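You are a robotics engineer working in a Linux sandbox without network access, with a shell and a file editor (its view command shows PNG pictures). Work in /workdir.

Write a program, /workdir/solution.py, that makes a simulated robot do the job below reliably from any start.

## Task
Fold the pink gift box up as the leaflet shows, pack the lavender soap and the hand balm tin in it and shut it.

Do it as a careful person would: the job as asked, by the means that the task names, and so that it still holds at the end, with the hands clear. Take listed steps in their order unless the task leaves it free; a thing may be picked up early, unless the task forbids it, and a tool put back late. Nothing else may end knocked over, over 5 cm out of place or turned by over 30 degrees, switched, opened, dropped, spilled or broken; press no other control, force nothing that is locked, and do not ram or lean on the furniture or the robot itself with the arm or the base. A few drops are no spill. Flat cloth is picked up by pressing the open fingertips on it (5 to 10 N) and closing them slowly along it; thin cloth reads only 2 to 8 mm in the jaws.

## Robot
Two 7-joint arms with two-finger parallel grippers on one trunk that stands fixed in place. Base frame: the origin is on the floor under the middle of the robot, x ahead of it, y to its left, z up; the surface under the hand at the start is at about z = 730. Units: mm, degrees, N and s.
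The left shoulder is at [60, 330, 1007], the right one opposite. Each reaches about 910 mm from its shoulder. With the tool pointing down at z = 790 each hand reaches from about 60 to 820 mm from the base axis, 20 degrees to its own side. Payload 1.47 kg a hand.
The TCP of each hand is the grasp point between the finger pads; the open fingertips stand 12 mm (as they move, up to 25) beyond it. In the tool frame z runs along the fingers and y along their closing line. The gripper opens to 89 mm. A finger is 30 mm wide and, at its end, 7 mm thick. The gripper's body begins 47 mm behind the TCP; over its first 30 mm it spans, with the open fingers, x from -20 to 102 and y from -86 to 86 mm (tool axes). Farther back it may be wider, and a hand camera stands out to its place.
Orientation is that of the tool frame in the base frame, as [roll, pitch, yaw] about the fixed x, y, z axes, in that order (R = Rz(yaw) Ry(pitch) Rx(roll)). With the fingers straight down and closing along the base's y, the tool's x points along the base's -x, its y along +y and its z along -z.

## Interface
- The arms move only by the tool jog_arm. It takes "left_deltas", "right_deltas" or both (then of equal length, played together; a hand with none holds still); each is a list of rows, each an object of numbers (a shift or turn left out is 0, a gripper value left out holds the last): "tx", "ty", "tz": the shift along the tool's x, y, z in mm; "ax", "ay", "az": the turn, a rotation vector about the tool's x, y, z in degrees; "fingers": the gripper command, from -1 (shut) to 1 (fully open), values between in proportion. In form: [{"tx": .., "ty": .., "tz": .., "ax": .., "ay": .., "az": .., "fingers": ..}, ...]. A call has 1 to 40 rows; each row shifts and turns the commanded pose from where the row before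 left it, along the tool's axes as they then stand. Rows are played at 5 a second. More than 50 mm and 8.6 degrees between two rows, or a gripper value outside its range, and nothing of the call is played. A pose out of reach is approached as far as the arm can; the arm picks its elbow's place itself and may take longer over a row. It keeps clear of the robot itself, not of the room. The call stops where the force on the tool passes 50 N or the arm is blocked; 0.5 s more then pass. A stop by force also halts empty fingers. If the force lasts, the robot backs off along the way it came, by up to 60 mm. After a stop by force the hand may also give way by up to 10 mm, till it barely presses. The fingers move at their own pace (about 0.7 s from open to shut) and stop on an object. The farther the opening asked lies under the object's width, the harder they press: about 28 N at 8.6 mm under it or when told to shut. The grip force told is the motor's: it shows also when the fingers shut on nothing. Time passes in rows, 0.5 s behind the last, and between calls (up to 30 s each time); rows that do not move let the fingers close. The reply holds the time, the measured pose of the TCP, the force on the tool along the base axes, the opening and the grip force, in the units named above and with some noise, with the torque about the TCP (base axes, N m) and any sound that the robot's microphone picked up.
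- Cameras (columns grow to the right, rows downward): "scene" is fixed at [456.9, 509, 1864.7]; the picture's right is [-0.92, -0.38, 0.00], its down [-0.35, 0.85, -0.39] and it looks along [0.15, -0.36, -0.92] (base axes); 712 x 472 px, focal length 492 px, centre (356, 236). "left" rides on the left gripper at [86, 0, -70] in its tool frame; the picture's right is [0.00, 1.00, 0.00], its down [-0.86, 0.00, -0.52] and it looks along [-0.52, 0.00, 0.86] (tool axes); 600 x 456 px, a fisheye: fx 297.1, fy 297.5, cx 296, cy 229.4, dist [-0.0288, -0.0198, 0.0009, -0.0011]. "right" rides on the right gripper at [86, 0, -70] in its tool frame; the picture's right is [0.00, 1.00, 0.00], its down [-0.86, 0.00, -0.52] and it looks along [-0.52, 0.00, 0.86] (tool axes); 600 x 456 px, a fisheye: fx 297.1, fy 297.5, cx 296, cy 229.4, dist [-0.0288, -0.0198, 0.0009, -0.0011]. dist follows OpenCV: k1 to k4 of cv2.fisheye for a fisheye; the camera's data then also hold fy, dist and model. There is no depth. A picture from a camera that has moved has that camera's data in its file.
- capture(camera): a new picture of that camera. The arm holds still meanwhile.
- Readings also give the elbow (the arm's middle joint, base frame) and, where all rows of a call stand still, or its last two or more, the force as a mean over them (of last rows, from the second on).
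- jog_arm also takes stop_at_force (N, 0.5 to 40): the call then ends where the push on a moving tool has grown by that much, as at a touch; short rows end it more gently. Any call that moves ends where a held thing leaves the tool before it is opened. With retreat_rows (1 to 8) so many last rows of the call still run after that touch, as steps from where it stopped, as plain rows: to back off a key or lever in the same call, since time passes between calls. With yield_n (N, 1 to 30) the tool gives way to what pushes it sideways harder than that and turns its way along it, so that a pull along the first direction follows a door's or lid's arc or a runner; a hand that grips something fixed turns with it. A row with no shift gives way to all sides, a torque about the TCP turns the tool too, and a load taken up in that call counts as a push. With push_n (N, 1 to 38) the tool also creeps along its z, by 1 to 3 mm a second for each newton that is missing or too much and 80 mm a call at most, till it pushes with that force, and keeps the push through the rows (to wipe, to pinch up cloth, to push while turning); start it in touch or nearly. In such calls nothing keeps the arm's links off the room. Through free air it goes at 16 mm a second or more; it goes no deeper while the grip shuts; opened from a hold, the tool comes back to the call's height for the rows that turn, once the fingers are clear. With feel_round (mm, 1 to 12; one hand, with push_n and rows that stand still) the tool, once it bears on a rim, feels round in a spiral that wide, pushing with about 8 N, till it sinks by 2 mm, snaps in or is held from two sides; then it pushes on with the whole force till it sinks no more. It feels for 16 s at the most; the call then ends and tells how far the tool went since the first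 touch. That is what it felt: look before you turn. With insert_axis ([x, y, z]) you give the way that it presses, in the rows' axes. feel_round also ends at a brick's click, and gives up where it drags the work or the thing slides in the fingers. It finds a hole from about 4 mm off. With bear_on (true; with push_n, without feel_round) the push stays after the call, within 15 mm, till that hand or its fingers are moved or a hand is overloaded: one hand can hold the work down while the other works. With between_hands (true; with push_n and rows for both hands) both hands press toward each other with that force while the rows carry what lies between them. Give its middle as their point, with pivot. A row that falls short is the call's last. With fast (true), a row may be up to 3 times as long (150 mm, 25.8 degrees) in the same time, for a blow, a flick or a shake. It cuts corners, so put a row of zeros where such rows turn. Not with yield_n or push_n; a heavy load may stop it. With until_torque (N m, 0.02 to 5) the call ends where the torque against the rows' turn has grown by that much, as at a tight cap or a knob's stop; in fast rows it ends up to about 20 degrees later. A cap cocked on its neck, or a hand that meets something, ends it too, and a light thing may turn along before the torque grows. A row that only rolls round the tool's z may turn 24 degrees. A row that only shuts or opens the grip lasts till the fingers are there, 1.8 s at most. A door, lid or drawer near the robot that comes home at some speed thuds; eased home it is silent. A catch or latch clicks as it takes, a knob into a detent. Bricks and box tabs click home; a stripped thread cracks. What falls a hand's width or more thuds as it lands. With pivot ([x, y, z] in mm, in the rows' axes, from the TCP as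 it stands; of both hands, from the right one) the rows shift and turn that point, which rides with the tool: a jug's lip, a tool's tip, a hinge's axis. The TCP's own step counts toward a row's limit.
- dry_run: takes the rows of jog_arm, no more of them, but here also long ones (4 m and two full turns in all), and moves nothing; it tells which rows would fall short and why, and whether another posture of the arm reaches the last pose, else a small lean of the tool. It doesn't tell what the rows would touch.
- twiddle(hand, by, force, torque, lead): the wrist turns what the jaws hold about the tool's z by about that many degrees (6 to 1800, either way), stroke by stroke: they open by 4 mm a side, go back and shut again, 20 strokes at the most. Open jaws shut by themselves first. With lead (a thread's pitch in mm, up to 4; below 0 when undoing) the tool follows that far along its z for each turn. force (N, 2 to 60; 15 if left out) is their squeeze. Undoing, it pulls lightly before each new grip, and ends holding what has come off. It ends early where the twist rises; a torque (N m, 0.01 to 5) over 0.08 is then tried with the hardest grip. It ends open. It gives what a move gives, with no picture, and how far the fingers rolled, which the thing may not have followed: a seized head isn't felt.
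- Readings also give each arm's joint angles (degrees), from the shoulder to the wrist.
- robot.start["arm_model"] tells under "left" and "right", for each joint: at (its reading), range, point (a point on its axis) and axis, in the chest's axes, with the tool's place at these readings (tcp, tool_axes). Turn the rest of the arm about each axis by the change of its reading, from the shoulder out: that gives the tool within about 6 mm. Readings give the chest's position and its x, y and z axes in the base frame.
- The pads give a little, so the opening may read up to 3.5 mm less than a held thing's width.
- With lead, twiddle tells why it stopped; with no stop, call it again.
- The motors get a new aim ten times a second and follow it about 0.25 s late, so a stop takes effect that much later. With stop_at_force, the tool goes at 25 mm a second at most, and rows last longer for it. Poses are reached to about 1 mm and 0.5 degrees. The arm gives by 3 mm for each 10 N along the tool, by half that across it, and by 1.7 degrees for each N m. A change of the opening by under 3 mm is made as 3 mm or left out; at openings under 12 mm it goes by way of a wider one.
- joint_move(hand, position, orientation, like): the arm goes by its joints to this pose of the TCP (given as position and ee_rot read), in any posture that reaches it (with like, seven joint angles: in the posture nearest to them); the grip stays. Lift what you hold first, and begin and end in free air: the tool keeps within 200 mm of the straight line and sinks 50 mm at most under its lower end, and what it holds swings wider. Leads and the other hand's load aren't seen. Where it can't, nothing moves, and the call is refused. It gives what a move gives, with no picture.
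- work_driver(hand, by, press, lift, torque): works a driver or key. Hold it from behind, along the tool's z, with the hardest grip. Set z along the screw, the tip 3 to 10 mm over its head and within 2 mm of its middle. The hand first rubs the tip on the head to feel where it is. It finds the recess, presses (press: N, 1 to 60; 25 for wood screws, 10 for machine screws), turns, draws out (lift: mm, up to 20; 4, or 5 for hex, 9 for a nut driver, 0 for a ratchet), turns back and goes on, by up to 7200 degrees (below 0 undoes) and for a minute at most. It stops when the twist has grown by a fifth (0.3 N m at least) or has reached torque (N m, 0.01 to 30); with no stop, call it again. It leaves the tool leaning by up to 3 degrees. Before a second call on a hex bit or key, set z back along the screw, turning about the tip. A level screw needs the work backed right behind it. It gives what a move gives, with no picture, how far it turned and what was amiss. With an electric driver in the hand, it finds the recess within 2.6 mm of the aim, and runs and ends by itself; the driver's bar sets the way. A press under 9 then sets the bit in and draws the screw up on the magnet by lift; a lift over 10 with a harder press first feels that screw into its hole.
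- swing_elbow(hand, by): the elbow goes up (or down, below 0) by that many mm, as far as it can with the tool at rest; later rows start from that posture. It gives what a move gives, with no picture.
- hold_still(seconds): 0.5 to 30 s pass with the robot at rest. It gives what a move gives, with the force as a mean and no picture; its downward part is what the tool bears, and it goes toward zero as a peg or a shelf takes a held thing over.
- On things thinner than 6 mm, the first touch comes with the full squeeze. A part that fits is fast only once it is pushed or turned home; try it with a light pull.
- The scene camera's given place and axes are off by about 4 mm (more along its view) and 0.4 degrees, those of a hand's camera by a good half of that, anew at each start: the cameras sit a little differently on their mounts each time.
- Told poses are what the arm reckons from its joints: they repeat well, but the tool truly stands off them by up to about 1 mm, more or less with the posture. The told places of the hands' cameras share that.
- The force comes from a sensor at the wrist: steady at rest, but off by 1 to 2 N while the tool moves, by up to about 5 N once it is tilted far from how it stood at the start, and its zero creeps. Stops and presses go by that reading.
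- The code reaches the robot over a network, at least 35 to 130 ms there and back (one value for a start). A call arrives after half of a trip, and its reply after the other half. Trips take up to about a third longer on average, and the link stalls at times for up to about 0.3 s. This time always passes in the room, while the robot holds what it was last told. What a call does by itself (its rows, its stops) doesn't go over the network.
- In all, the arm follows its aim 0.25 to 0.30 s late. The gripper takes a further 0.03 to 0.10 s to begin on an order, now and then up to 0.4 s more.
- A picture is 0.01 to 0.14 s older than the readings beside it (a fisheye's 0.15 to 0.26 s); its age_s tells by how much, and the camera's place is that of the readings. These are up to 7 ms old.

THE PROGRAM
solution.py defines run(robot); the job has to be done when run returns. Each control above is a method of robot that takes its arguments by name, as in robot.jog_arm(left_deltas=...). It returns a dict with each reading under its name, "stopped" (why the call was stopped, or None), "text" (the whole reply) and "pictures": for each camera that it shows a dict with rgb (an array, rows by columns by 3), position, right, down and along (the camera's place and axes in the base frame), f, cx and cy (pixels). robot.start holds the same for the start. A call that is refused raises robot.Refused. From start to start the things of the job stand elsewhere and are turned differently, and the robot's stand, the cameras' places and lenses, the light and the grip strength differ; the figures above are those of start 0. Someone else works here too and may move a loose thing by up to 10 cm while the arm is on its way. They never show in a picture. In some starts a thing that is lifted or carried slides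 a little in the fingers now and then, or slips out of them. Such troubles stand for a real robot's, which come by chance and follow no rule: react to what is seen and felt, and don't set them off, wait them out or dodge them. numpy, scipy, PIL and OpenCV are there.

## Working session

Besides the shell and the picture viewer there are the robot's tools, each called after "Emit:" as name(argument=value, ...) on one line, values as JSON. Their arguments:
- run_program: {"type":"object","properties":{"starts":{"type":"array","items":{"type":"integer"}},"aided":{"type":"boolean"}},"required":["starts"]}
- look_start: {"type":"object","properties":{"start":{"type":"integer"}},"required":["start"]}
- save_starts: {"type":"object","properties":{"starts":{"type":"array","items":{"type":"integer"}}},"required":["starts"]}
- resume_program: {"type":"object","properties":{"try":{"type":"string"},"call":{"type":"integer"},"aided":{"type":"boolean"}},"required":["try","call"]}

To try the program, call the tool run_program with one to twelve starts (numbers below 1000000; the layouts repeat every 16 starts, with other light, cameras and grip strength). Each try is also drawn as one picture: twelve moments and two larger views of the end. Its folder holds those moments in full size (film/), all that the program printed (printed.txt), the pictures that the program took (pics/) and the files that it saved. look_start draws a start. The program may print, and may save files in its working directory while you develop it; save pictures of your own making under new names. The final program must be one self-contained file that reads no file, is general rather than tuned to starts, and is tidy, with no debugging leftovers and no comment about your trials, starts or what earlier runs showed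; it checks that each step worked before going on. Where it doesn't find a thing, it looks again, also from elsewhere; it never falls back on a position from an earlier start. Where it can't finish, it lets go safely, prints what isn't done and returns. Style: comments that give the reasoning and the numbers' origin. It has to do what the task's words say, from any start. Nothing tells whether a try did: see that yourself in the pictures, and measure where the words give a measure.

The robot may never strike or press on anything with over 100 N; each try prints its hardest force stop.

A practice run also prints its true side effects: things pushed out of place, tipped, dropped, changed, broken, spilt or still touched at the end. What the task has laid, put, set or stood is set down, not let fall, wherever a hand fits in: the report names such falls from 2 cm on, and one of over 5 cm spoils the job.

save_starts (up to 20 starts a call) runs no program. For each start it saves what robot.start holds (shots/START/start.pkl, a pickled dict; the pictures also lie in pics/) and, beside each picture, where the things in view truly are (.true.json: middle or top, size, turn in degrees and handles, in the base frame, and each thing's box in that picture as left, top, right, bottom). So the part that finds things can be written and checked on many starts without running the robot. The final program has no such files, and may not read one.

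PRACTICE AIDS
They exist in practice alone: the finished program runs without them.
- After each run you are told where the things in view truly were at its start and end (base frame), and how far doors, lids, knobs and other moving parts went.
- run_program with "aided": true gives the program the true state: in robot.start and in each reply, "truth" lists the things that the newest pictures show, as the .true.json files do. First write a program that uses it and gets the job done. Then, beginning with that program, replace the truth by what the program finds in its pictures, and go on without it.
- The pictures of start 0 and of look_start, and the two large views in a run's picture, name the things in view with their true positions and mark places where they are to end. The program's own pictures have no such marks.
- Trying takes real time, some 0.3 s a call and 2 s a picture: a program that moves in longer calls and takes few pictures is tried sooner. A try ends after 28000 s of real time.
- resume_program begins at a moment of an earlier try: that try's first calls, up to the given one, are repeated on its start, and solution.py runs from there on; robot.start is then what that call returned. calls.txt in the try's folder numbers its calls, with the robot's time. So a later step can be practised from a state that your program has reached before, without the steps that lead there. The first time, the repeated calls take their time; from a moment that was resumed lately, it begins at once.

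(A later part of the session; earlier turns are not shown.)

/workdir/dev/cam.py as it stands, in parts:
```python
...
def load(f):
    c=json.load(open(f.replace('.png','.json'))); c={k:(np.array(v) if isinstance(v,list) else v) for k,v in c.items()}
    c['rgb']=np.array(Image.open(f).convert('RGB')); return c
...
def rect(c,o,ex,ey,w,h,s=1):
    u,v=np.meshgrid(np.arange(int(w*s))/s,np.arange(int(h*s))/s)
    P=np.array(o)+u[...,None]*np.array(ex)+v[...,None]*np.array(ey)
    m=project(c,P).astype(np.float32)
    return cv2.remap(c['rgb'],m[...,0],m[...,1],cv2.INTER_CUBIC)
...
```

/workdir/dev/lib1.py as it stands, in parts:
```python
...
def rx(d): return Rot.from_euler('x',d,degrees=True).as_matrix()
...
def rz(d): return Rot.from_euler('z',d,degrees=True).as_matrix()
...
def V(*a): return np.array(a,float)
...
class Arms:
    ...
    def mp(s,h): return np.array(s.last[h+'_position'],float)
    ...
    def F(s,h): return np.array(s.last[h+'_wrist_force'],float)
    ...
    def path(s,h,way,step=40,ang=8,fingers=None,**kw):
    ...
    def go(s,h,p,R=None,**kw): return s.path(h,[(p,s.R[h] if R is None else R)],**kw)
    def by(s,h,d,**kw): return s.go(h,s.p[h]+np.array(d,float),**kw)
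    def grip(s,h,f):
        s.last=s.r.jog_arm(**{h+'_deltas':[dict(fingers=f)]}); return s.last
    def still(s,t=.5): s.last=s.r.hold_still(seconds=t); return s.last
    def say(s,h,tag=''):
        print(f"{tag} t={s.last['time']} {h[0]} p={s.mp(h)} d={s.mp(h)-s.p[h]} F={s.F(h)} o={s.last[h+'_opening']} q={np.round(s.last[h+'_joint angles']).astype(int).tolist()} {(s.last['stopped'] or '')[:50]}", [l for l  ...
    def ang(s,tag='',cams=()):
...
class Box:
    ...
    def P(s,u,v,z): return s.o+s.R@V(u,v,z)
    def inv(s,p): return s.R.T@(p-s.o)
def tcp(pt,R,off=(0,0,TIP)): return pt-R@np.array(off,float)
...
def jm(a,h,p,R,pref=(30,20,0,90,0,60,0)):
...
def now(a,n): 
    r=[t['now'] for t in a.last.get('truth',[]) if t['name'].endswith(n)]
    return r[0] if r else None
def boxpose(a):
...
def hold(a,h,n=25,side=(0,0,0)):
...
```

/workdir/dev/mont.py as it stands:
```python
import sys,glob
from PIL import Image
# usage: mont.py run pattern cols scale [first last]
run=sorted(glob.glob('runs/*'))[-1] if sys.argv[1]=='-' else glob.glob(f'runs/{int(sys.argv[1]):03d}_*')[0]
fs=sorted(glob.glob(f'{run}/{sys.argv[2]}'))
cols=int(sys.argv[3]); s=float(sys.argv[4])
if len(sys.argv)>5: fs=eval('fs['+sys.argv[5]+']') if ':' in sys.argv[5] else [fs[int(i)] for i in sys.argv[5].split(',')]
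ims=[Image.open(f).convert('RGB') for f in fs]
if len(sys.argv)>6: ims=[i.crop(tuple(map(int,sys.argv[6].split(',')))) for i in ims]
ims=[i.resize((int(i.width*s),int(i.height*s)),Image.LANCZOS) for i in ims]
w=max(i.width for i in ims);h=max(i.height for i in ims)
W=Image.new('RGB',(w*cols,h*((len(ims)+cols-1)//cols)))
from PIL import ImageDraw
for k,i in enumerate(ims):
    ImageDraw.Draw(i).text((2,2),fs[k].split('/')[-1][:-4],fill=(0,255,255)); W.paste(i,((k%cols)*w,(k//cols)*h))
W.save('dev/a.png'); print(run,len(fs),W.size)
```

```bash
cd /workdir; cat dev/lib1.py > solution.py; cat >> solution.py <<'E'
def run(robot):
    a=Arms(robot); L,R_='left','right'
    a.ang('',['scene'])
    a.by(L,V(0,0,60)); B=boxpose(a); RR=B.R@rz(90)@D
    RL=B.R@rx(-20)@rz(90)@D
    a.go(L,tcp(B.P(0,165,60),RL),RL,fingers=0.4); a.go(L,tcp(B.P(0,165,15),RL),RL); hold(a,L,12)
    B=boxpose(a)
    def rep(t): print(t,B.inv(a.mp(R_)),a.last.get('right_mean force',a.F(R_)),now(a,'front wall'),a.last['stopped'])
    def tip(th,dep=7):
        t=np.radians(th)
        if th<=90: return V(-51-61*np.cos(t)-6,-25,max(.6,61*np.sin(t)-dep))
        return V(-51-50*np.cos(t)-1.5*np.sin(t)-6,-25,1+50*np.sin(t)-1.5*np.cos(t))
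    G=lambda q:(tcp(B.P(*q),RR),RR)
    for top in(110,130,145,160,170,178):
        t0=now(a,'front wall')
        q=tip(t0)
        a.path(R_,[G(q+V(-8,0,5)),G(q+V(-8,0,0))],step=10)
        ths=np.linspace(t0,top,int((top-t0)/5)+2)
        a.path(R_,[G(tip(t,8)) for t in ths]); a.still(1); rep(f'at {top}')
        a.path(R_,[G(tip(t,8)+V(-1,0,0)) for t in np.linspace(top,t0-5,12)]); a.still(1); rep('  rel')
    a.still(30); rep('+30');a.still(30); rep('+60')
    # fold back outward
    t0=now(a,'front wall')
    a.path(R_,[G(tip(t0-15)+V(0,0,30)),G((-10,-25,80)),G((-10,-25,52))],step=15)
    for u in(-45,-52,-58,-64,-70):
        a.go(R_,G((u,-25,50))[0],step=5); a.still(); rep('out'); a.go(R_,G((-20,-25,50))[0],step=8); a.still(); rep('  rel')
E
```

```text
(no output)
```

Emit:
resume_program(try="010_start5", call=39, aided=true)

```text
start 5: the program ran to its end; ended at 248 s after 61 calls; force stops 0; side effects: gift box left inner is still touched; gift box front is still touched; picture: runs/011_start5/film.png
truly, at the start (base frame, mm): pink gift box middle [568.0, 11.0, 731.0], turned -86.0 degrees; lavender soap middle [601.0, 408.0, 739.0], turned 7.0 degrees; pink gift box inside top [572.0, 11.0, 732.0], turned -86.0 degrees; hand balm tin middle [562.0, -248.0, 739.0], turned -109.0 degrees; pink gift box right front ear middle [496.0, -100.0, 731.0], turned to -0.0 degrees (shut 90.0, open 0.0); pink gift box right inner wall middle [581.0, -172.0, 731.0], turned to -0.0 degrees (shut 90.0, open 0.0); pink gift box right wall top middle [579.0, -139.0, 731.0], turned to -0.0 degrees (shut 90.0, open 0.0); pink gift box right outer wall middle [577.0, -106.0, 731.0], turned to -0.0 degrees (shut 90.0, open 0.0); pink gift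 box front wall middle [487.0, 5.0, 731.0], turned to 0.0 degrees (shut 90.0, open 0.0); pink gift box right back ear middle [656.0, -89.0, 731.0], turned to 0.0 degrees (shut 90.0, open 0.0); pink gift box left front ear middle [481.0, 111.0, 731.0], turned to -0.0 degrees (shut 90.0, open 0.0); pink gift box back wall middle [650.0, 16.0, 731.0], turned to -0.0 degrees (shut 90.0, open 0.0); pink gift box right lid wing middle [739.0, -78.0, 731.0], turned to 0.0 degrees (shut 90.0, open 0.0); pink gift box left outer wall middle [560.0, 128.0, 731.0], turned to -0.0 degrees (shut 90.0, open 0.0)
truly, at the end (base frame, mm): pink gift box middle [588.0, 15.0, 731.0], turned -81.0 degrees; pink gift box inside top [592.0, 16.0, 732.0], turned -81.0 degrees; hand balm tin middle [562.0, -248.0, 739.0], turned -109.0 degrees; pink gift box left inner wall middle [559.0, 195.0, 731.0], turned to 0.2 degrees (shut 90.0, open 0.0); pink gift box front wall middle [542.0, 7.0, 761.0], turned to 98.2 degrees (shut 90.0, open 0.0); pink gift box left outer wall middle [569.0, 130.0, 731.0], turned to -0.0 degrees (shut 90.0, open 0.0); pink gift box left front ear middle [519.0, 110.0, 761.0], turned to -16.0 degrees (shut 90.0, open 0.0); pink gift box right front ear middle [553.0, -97.0, 761.0], turned to -16.0 degrees (shut 90.0, open 0.0); pink gift box left back ear middle [650.0, 132.0, 731.0], turned to 0.1 degrees (shut 90.0, open 0.0); pink gift box right outer wall middle [607.0, -101.0, 731.0], turned to 0.1 degrees (shut 90.0, open 0.0); pink gift box back wall middle [669.0, 28.0, 731.0], turned to -0.0 degrees (shut 90.0, open 0.0); pink gift box right wall top middle [612.0, -133.0, 731.0], turned to 0.0 degrees (shut 90.0, open 0.0); pink gift box right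 back ear middle [685.0, -77.0, 731.0], turned to 0.1 degrees (shut 90.0, open 0.0); pink gift box right inner wall middle [618.0, -166.0, 731.0], turned to 0.0 degrees (shut 90.0, open 0.0); pink gift box left lid wing middle [733.0, 141.0, 731.0], turned to 0.1 degrees (shut 90.0, open 0.0); pink gift box lid middle [749.0, 41.0, 731.0], turned to 0.1 degrees (shut 90.0, open 0.0)
truly, parts that move: pink gift box right front ear turns from 90 (shut) to 0 (open) degrees: -0 at the start, -43.4 to -0 on the way, -16 at the end; pink gift box right inner wall turns from 90 (shut) to 0 (open) degrees: -0 at the start, -0 to -0 on the way, 0 at the end; pink gift box right wall top turns from 90 (shut) to 0 (open) degrees: -0 at the start, -0 to -0 on the way, 0 at the end; pink gift box right outer wall turns from 90 (shut) to 0 (open) degrees: -0 at the start, -0 to 0.1 on the way, 0.1 at the end; pink gift box front wall turns from 90 (shut) to 0 (open) degrees: 0 at the start, 0 to 159.1 on the way, 98.2 at the end; pink gift box right back ear turns from 90 (shut) to 0 (open) degrees: 0 at the start, 0 to 0.1 on the way, 0.1 at the end; pink gift box left front ear turns from 90 (shut) to 0 (open) degrees: -0 at the start, -43.5 to -0 on the way, -16 at the end; pink gift box back wall turns from 90 (shut) to 0 (open) degrees: -0 at the start, -0.6 to -0 on the way, -0 at the end
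 [578.0, 11.0, 731.0] -83.0 0 bw=0 fw=48 lbe=0 lfe=0 liw=-0 llw=0 low=0 lwt=-0 lid=-0 rbe=0 rfe=0 row=0 rwt=0
hold t=82.4 l p=[559.1 182.8 755.4] d=[ 0.9 -0.1 -1.1] F=[-4.   0.8 13.1] o=63.7 q=[14, 27, -2, 120, 40, 32, -105]  
hold t=83.5 l p=[558.9 182.8 755.5] d=[ 0.7 -0.1 -1. ] F=[-2.6  0.6 12.3] o=63.3 q=[14, 27, -2, 121, 40, 32, -105]  
hold t=84.7 l p=[558.6 182.8 755.5] d=[ 0.4 -0.1 -1. ] F=[-2.3  0.3 12.3] o=63.3 q=[14, 27, -1, 121, 40, 32, -105]  
at 110 [-39.7 -24.3  76.2] [0.16, -0.29, 4.71] 107.2 None
  rel [-103.1  -25.9   59.3] [-3.42, -3.19, 3.98] 42.8 None
at 130 [-25.6 -24.8  65. ] [-0.89, -0.09, 1.1] 124.8 None
  rel [-106.2  -25.    54.1] [-0.29, -0.06, 0.19] 67.9 None
at 145 [-16.9 -24.9  56.3] [-0.65, -0.36, 1.95] 137.5 None
  rel [-85.7 -25.2  70.5] [-0.35, -0.26, 0.22] 76.7 None
at 160 [ -9.  -24.3  48.1] [-3.15, -1.49, 7.41] 149.2 None
  rel [-77.  -24.9  74.4] [-0.14, -0.17, 0.17] 84.5 None
at 170 [ -5.2 -24.   44. ] [-3.5, -2.03, 12.93] 153.9 None
  rel [-69.2 -25.   76.6] [-0.29, -0.14, 0.21] 88.9 None
at 178 [ -4.4 -24.3  39.2] [-6.19, -4.25, 17.73] 159.1 None
  rel [-64.3 -24.8  77.3] [-0.22, -0.35, 0.08] 92.5 None
+30 [-64.3 -24.8  77.3] [-0.25, -0.4, 0.0] 92.5 None
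+60 [-64.3 -24.8  77.3] [-0.28, -0.29, 0.01] 92.5 None
out [-44.9 -25.2  75.4] [0.22, -0.17, -0.16] 69.9 None
  rel [-20.3 -24.8  75.3] [-0.23, -0.15, 0.04] 75.7 None
out [-52.5 -25.1  75.6] [-0.05, -0.06, 0.09] 62.7 None
  rel [-20.7 -24.7  75.3] [-0.34, 0.04, 0.01] 75.4 None
out [-58.  -25.   75.4] [0.13, 0.21, 0.61] 60.4 None
  rel [-19.2 -22.9  78.5] [-0.6, 1.77, 3.88] 97.6 None
out [-64.1 -25.1  75.4] [0.11, 0.07, 0.21] 54.9 None
  rel [-19.4 -23.2  78.4] [-0.61, 2.1, 4.18] 98.1 None
out [-69.7 -25.   75.4] [-0.05, 0.23, 0.3] 50.4 None
  rel [-19.  -23.8  78.4] [-0.01, 1.04, 4.57] 98.2 None
```

```bash
cd /workdir; ls runs/011_start5/film; python3 dev/mont.py - 'film/*.png' 3 1.6 3,5,6,7,10,11 230,130,560,400
```

```text
00_35s.png
01_46s.png
02_61s.png
03_74s.png
04_81s.png
05_94s.png
06_107s.png
07_124s.png
08_141s.png
09_184s.png
10_228s.png
11_248s.png
runs/011_start5 6 (1584, 864)
```

View /workdir/dev/a.png

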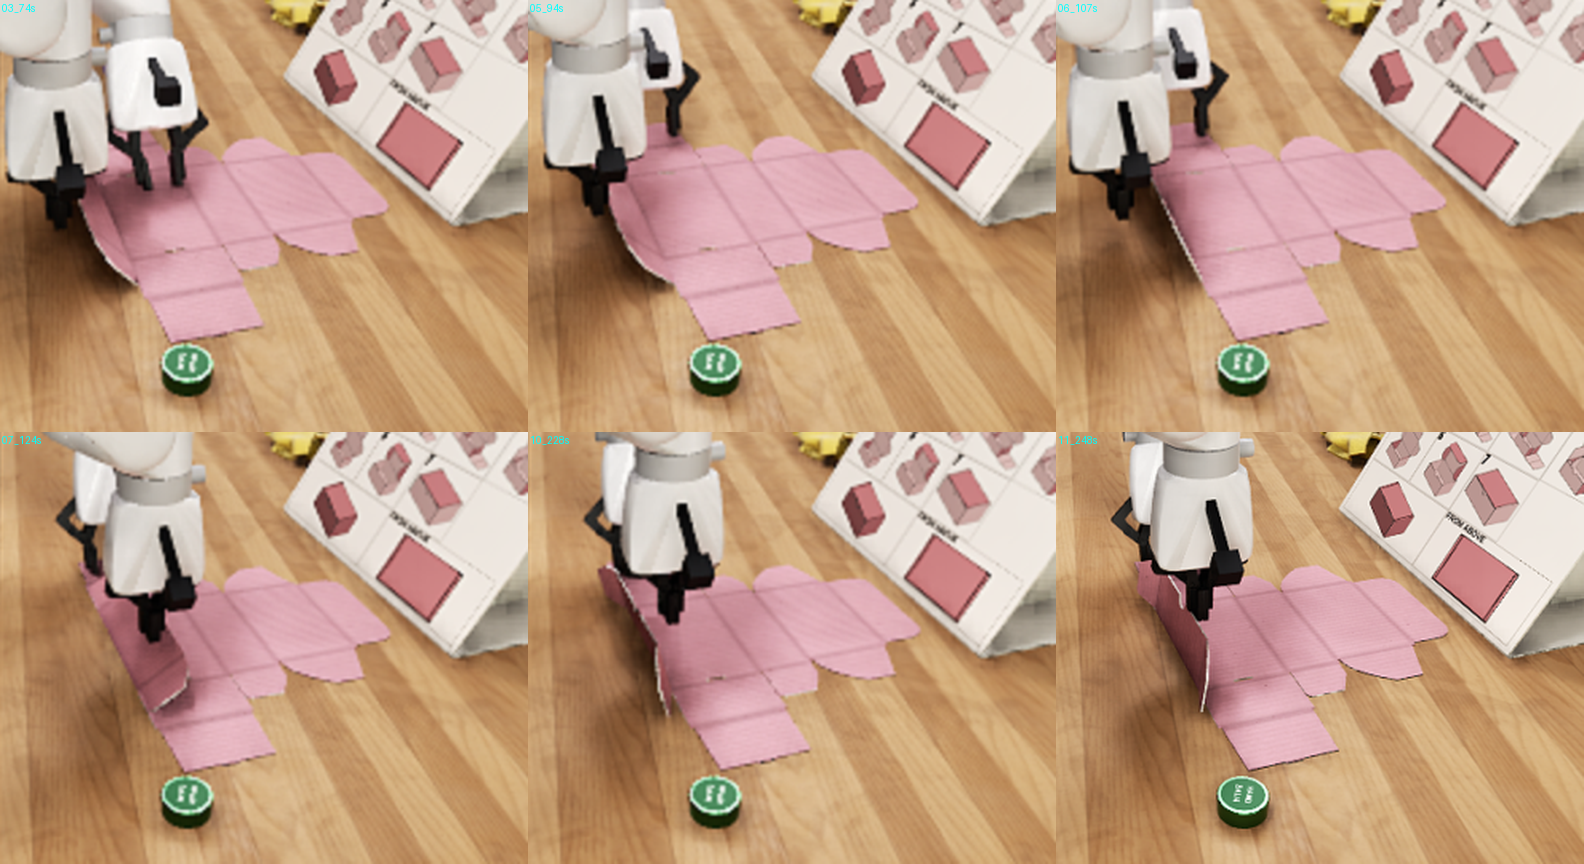

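```bash
cd /workdir
cat dev/lib1.py > solution.py; cat >> solution.py <<'E'
def run(robot):
    a=Arms(robot); L,R_='left','right'
    a.grip(R_,-1)
    RL=np.array([[1,0,0],[0,0,1],[0,-1,0.]]).T
    jm(a,R_,V(520,40,800),rz(180)@D)
    jm(a,L,V(500,250,900),RL)
    for yaw in(166,256):
        a.go(R_,V(520,40,800),rz(yaw)@D)
        for f in(-1,1):
            a.grip(R_,f); r=robot.capture(camera='left'); print(r['right_position'],r['right_ee_rot'])
    # friction of the finger on the table and on card; position hold with zero rows
    jm(a,L,V(450,330,900),rz(180)@D)
    a.grip(R_,-1)
    for p in(V(450,-250,760),V(568,11,762)):
        a.go(R_,p+V(0,0,40),rz(180)@D); a.go(R_,p); a.by(R_,V(0,0,-15),step=2,stop_at_force=2); a.by(R_,V(0,0,-3)); a.say(R_,'press')
        for i in range(2):
            a.last=robot.jog_arm(left_deltas=[dict(tz=1)],right_deltas=[{}]); a.say(R_,'zero rows')
        for i in range(3): a.by(R_,V(0,3,0)); a.say(R_,'drag')
        a.by(R_,V(0,0,40))
E
```

```text
(no output)
```

Emit:
run_program(starts=[5])

```text
start 5: the program crashed; ended at 12 s after 6 calls; force stops 0; side effects: none; picture: runs/012_start5/film.png
truly, at the start (base frame, mm): pink gift box middle [568.0, 11.0, 731.0], turned -86.0 degrees; lavender soap middle [601.0, 408.0, 739.0], turned 7.0 degrees; pink gift box inside top [572.0, 11.0, 732.0], turned -86.0 degrees; hand balm tin middle [562.0, -248.0, 739.0], turned -109.0 degrees; pink gift box right front ear middle [496.0, -100.0, 731.0], turned to -0.0 degrees (shut 90.0, open 0.0); pink gift box right inner wall middle [581.0, -172.0, 731.0], turned to -0.0 degrees (shut 90.0, open 0.0); pink gift box right wall top middle [579.0, -139.0, 731.0], turned to -0.0 degrees (shut 90.0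, open 0.0); pink gift box right outer wall middle [577.0, -106.0, 731.0], turned to -0.0 degrees (shut 90.0, open 0.0); pink gift box front wall middle [487.0, 5.0, 731.0], turned to 0.0 degrees (shut 90.0, open 0.0); pink gift box right back ear middle [656.0, -89.0, 731.0], turned to 0.0 degrees (shut 90.0, open 0.0); pink gift box left front ear middle [481.0, 111.0, 731.0], turned to -0.0 degrees (shut 90.0, open 0.0); pink gift box back wall middle [650.0, 16.0, 731.0], turned to -0.0 degrees (shut 90.0, open 0.0); pink gift box right lid wing middle [739.0, -78.0, 731.0], turned to 0.0 degrees (shut 90.0, open 0.0); pink gift box left outer wall middle [560.0, 128.0, 731.0], turned to -0.0 degrees (shut 90.0, open 0.0)
truly, at the end (base frame, mm): pink gift box middle [568.0, 11.0, 731.0], turned -86.0 degrees; lavender soap middle [601.0, 408.0, 739.0], turned 7.0 degrees; pink gift box inside top [572.0, 11.0, 732.0], turned -86.0 degrees; hand balm tin middle [562.0, -248.0, 739.0], turned -109.0 degrees; pink gift box front wall middle [487.0, 5.0, 731.0], turned to 0.0 degrees (shut 90.0, open 0.0); pink gift box left front ear middle [481.0, 111.0, 731.0], turned to -0.0 degrees (shut 90.0, open 0.0); pink gift box left outer wall middle [560.0, 128.0, 731.0], turned to -0.0 degrees (shut 90.0, open 0.0); pink gift box left wall top middle [558.0, 161.0, 731.0], turned to -0.0 degrees (shut 90.0, open 0.0); pink gift box back wall middle [650.0, 16.0, 731.0], turned to -0.0 degrees (shut 90.0, open 0.0); pink gift box right front ear middle [496.0, -100.0, 731.0], turned to -0.0 degrees (shut 90.0, open 0.0); pink gift box left back ear middle [641.0, 122.0, 731.0], turned to 0.0 degrees (shut 90.0, open 0.0); pink gift box right outer wall middle [577.0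, -106.0, 731.0], turned to -0.0 degrees (shut 90.0, open 0.0); pink gift box left inner wall middle [556.0, 193.0, 731.0], turned to -0.0 degrees (shut 90.0, open 0.0); pink gift box right back ear middle [656.0, -89.0, 731.0], turned to 0.0 degrees (shut 90.0, open 0.0); pink gift box right wall top middle [579.0, -139.0, 731.0], turned to -0.0 degrees (shut 90.0, open 0.0); pink gift box lid middle [731.0, 22.0, 731.0], turned to -0.0 degrees (shut 90.0, open 0.0)
truly, parts that move: pink gift box right front ear turns from 90 (shut) to 0 (open) degrees: -0 at the start, -0 to -0 on the way, -0 at the end; pink gift box right inner wall turns from 90 (shut) to 0 (open) degrees: -0 at the start, -0 to -0 on the way, -0 at the end; pink gift box right wall top turns from 90 (shut) to 0 (open) degrees: -0 at the start, -0 to -0 on the way, -0 at the end; pink gift box right outer wall turns from 90 (shut) to 0 (open) degrees: -0 at the start, -0 to -0 on the way, -0 at the end; pink gift box front wall turns from 90 (shut) to 0 (open) degrees: 0 at the start, 0 to 0 on the way, 0 at the end; pink gift box right back ear turns from 90 (shut) to 0 (open) degrees: 0 at the start, 0 to 0 on the way, 0 at the end; pink gift box left front ear turns from 90 (shut) to 0 (open) degrees: -0 at the start, -0 to -0 on the way, -0 at the end; pink gift box back wall turns from 90 (shut) to 0 (open) degrees: -0 at the start, -0 to -0 on the way, -0 at the end
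jm [43. 34. -4. 98.  3. 48. 37.] 0.0 t=5.6 r p=[520.1  40.2 800.4] d=[0. 0. 0.] F=[0.3 0.  0. ] o=0.0 q=[42, 34, -4, 98, 3, 48, 37]  
jm [-21.  32.  -1. 118.  71. 101. -62.] 0.0 t=10.2 l p=[500.  249.8 900. ] d=[0. 0. 0.] F=[-1.  -0.3  0.3] o=88.9 q=[-22, 32, 0, 118, 70, 101, -62]  
Traceback (most recent call last):
  File "solution.py", line 124, in run
    a.grip(R_,f); r=robot.capture(camera='left'); print(r['right_position'],r['right_ee_rot'])
                                                        ~^^^^^^^^^^^^^^^^^^
KeyError: 'right_position'
```

```bash
cd /workdir; cat > dev/t.py <<'E'
import sys,glob; sys.path.insert(0,'dev')
from cam import *
from lib1 import *
run=sorted(glob.glob('runs/*'))[-1]
fs=sorted(glob.glob(run+'/pics/*left.png'))[1:]
ims=[]
for f,yaw in zip(fs,(166,166,256,256)):
    c=load(f); R=rz(yaw)@D; p=V(520,40,800)
    e=R[:,0] if yaw==166 else R[:,1]
    s=1.8
    I=rect(c,p-e*120-R[:,2]*300,e,R[:,2],240,340,s).copy()
    I=(255*(I/255)**.7).astype(np.uint8)
    for x in range(-100,121,20):
        cv2.line(I,(int((x+120)*s),0),(int((x+120)*s),999),(0,160,255),1); cv2.putText(I,str(x),(int((x+120)*s),10),0,.33,(255,0,0))
    for z in range(-280,40,20):
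        cv2.line(I,(0,int((z+300)*s)),(999,int((z+300)*s)),(0,160,255),1); cv2.putText(I,str(z),(0,int((z+300)*s)),0,.33,(255,0,0))
    ims.append(I)
Image.fromarray(np.hstack(ims)).save('dev/a.png')
E
python3 dev/t.py
```

```text
(no output)
```

View /workdir/dev/a.png

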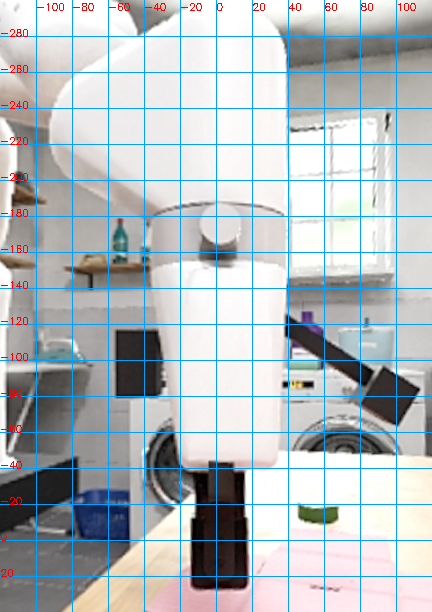

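```bash
cd /workdir; sed -i "s/; print(r\['right_position'\],r\['right_ee_rot'\])/; print(list(r))/" solution.py
```

```text
(no output)
```

Emit:
run_program(starts=[5])

```text
start 5: the program ran to its end; ended at 45 s after 35 calls; force stops 0; side effects: none; picture: runs/013_start5/film.png
truly, at the start (base frame, mm): pink gift box middle [568.0, 11.0, 731.0], turned -86.0 degrees; lavender soap middle [601.0, 408.0, 739.0], turned 7.0 degrees; pink gift box inside top [572.0, 11.0, 732.0], turned -86.0 degrees; hand balm tin middle [562.0, -248.0, 739.0], turned -109.0 degrees; pink gift box right front ear middle [496.0, -100.0, 731.0], turned to -0.0 degrees (shut 90.0, open 0.0); pink gift box right inner wall middle [581.0, -172.0, 731.0], turned to -0.0 degrees (shut 90.0, open 0.0); pink gift box right wall top middle [579.0, -139.0, 731.0], turned to -0.0 degrees (shut 90.0, open 0.0); pink gift box right outer wall middle [577.0, -106.0, 731.0], turned to -0.0 degrees (shut 90.0, open 0.0); pink gift box front wall middle [487.0, 5.0, 731.0], turned to 0.0 degrees (shut 90.0, open 0.0); pink gift box right back ear middle [656.0, -89.0, 731.0], turned to 0.0 degrees (shut 90.0, open 0.0); pink gift box left front ear middle [481.0, 111.0, 731.0], turned to -0.0 degrees (shut 90.0, open 0.0); pink gift box back wall middle [650.0, 16.0, 731.0], turned to -0.0 degrees (shut 90.0, open 0.0); pink gift box right lid wing middle [739.0, -78.0, 731.0], turned to 0.0 degrees (shut 90.0, open 0.0); pink gift box left outer wall middle [560.0, 128.0, 731.0], turned to -0.0 degrees (shut 90.0, open 0.0)
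truly, at the end (base frame, mm): pink gift box middle [570.0, 17.0, 731.0], turned -86.0 degrees; pink gift box inside top [574.0, 17.0, 732.0], turned -86.0 degrees; hand balm tin middle [562.0, -248.0, 739.0], turned -109.0 degrees; pink gift box front wall middle [489.0, 12.0, 731.0], turned to 0.0 degrees (shut 90.0, open 0.0); pink gift box back wall middle [652.0, 22.0, 731.0], turned to -0.0 degrees (shut 90.0, open 0.0); pink gift box left outer wall middle [562.0, 134.0, 731.0], turned to 0.0 degrees (shut 90.0, open 0.0); pink gift box right outer wall middle [578.0, -100.0, 731.0], turned to 0.0 degrees (shut 90.0, open 0.0); pink gift box left front ear middle [483.0, 117.0, 731.0], turned to 0.0 degrees (shut 90.0, open 0.0); pink gift box left back ear middle [643.0, 128.0, 731.0], turned to 0.0 degrees (shut 90.0, open 0.0); pink gift box right front ear middle [497.0, -94.0, 731.0], turned to 0.0 degrees (shut 90.0, open 0.0); pink gift box right back ear middle [657.0, -83.0, 731.0], turned to 0.0 degrees (shut 90.0, open 0.0); pink gift box left wall top middle [560.0, 167.0, 731.0], turned to -0.0 degrees (shut 90.0, open 0.0); pink gift box right wall top middle [580.0, -133.0, 731.0], turned to -0.0 degrees (shut 90.0, open 0.0); pink gift box lid middle [733.0, 28.0, 731.0], turned to -0.0 degrees (shut 90.0, open 0.0); pink gift box left inner wall middle [558.0, 200.0, 731.0], turned to -0.0 degrees (shut 90.0, open 0.0); pink gift box right inner wall middle [582.0, -165.0, 731.0], turned to -0.0 degrees (shut 90.0, open 0.0)
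truly, parts that move: pink gift box right front ear turns from 90 (shut) to 0 (open) degrees: -0 at the start, -0 to -0 on the way, 0 at the end; pink gift box right inner wall turns from 90 (shut) to 0 (open) degrees: -0 at the start, -0 to -0 on the way, -0 at the end; pink gift box right wall top turns from 90 (shut) to 0 (open) degrees: -0 at the start, -0 to -0 on the way, -0 at the end; pink gift box right outer wall turns from 90 (shut) to 0 (open) degrees: -0 at the start, -0 to -0 on the way, 0 at the end; pink gift box front wall turns from 90 (shut) to 0 (open) degrees: 0 at the start, 0 to 0 on the way, 0 at the end; pink gift box right back ear turns from 90 (shut) to 0 (open) degrees: 0 at the start, 0 to 0 on the way, 0 at the end; pink gift box left front ear turns from 90 (shut) to 0 (open) degrees: -0 at the start, -0 to -0 on the way, 0 at the end; pink gift box back wall turns from 90 (shut) to 0 (open) degrees: -0 at the start, -0 to -0 on the way, -0 at the end
jm [43. 34. -4. 98.  3. 48. 37.] 0.0 t=5.6 r p=[520.1  40.2 800.4] d=[0. 0. 0.] F=[0.3 0.  0. ] o=0.0 q=[42, 34, -4, 98, 3, 48, 37]  
jm [-21.  32.  -1. 118.  71. 101. -62.] 0.0 t=10.2 l p=[500.2 250.  900. ] d=[0. 0. 0.] F=[-1.2 -0.4  0.2] o=88.9 q=[-22, 32, -1, 118, 71, 101, -62]  
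['stopped', 'text', 'taken', 'pictures']
['stopped', 'text', 'taken', 'pictures']
['stopped', 'text', 'taken', 'pictures']
['stopped', 'text', 'taken', 'pictures']
jm [ 14. -10. -14. 140.  -3.  51.   3.] 0.0 t=21.6 l p=[450.3 329.8 899.9] d=[0. 0. 0.] F=[0.4 0.2 0.2] o=88.9 q=[13, -10, -12, 139, -3, 51, 2]  
press t=28.7 r p=[ 449.3 -250.1  754. ] d=[0. 0. 3.] F=[-3.  -0.6  7.6] o=0.0 q=[17, 12, -5, 144, 3, 24, 10]  
zero rows t=29.5 r p=[ 449.3 -250.1  754. ] d=[0. 0. 3.] F=[-3.  -0.6  7.4] o=0.0 q=[17, 12, -5, 144, 3, 24, 10]  
zero rows t=30.2 r p=[ 449.3 -250.1  754. ] d=[0. 0. 3.] F=[-3.1 -0.6  7.4] o=0.0 q=[17, 12, -5, 144, 3, 24, 10]  
drag t=31.0 r p=[ 449.8 -249.   754. ] d=[ 0.5 -1.9  3. ] F=[-2.8 -4.   8. ] o=0.0 q=[17, 12, -5, 144, 2, 24, 10]  
drag t=31.8 r p=[ 450.5 -246.3  753.9] d=[ 1.2 -2.2  2.9] F=[-1.4 -4.4  7.6] o=0.0 q=[18, 12, -5, 144, 2, 24, 11]  
drag t=32.5 r p=[ 450.3 -242.9  754. ] d=[ 1.  -1.8  3. ] F=[-0.5 -4.2  7. ] o=0.0 q=[18, 12, -5, 144, 2, 24, 11]  
press t=39.4 r p=[568.8  12.  755.8] d=[0.3 0.2 2.9] F=[-1.3 -0.6  4.7] o=0.0 q=[33, 43, 1, 92, -1, 46, 35]  
zero rows t=40.2 r p=[568.8  12.  755.8] d=[0.3 0.2 2.9] F=[-1.3 -0.4  4.7] o=0.0 q=[33, 43, 2, 92, -1, 45, 35]  
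zero rows t=40.9 r p=[568.8  12.  755.8] d=[0.3 0.2 2.9] F=[-1.4 -0.3  4.6] o=0.0 q=[33, 43, 2, 92, -1, 45, 35]  
drag t=41.7 r p=[569.8  13.5 755.6] d=[ 1.3 -1.3  2.7] F=[-0.8 -1.9  5.1] o=0.0 q=[33, 43, 1, 91, -1, 46, 35]  
drag t=42.5 r p=[569.7  15.9 755.6] d=[ 1.2 -1.9  2.7] F=[ 0.1 -2.3  4.8] o=0.0 q=[33, 43, 1, 91, -1, 46, 35]  
drag t=43.3 r p=[570.3  19.3 755.8] d=[ 1.8 -1.5  2.9] F=[-0.4 -2.1  5.4] o=0.0 q=[33, 44, 1, 90, -1, 46, 35]
```

```bash
cd /workdir; sed -i 's/s=1.8/s=3.2/; s/R\[:,2\]\*300,e,R\[:,2\],240,340/R[:,2]*200,e,R[:,2],240,240/; s/z+300/z+200/g; s/np.hstack(ims)/np.hstack(ims[2:])/' dev/t.py; python3 dev/t.py
```

```text
(no output)
```

View /workdir/dev/a.png

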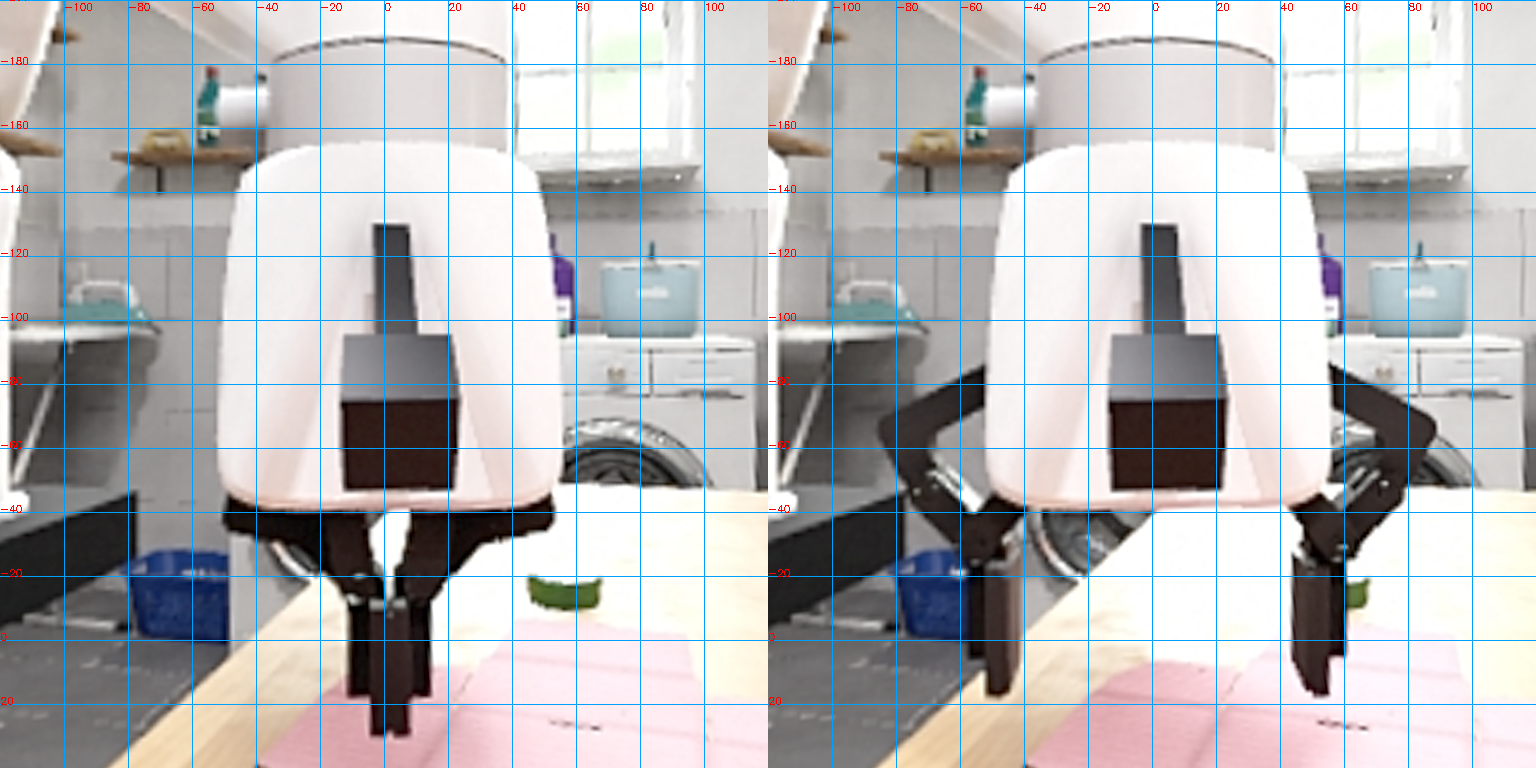

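```bash
cd /workdir
cat > dev/t.py <<'E'
import sys,glob; sys.path.insert(0,'dev')
from cam import *
ims=[]
s=.26
for i in range(16):
    c=load(f'shots/{i}/pics/000_scene.png')
    I=rect(c,(1200,900,730),(0,-1,0),(-1,0,0),1700,950,s).copy()
    for x in range(300,1201,100): cv2.line(I,(0,int((1200-x)*s)),(999,int((1200-x)*s)),(0,0,255) if x in(400,800) else (0,160,255),1)
    for y in (-400,0,400): cv2.line(I,(int((900-y)*s),0),(int((900-y)*s),999),(0,160,255),1)
    cv2.putText(I,str(i),(4,16),0,.6,(255,0,0),2); ims.append(I)
Image.fromarray(np.vstack([np.hstack(ims[k*4:k*4+4]) for k in range(4)])).save('dev/a.png')
E
python3 dev/t.py
```

```text
(no output)
```

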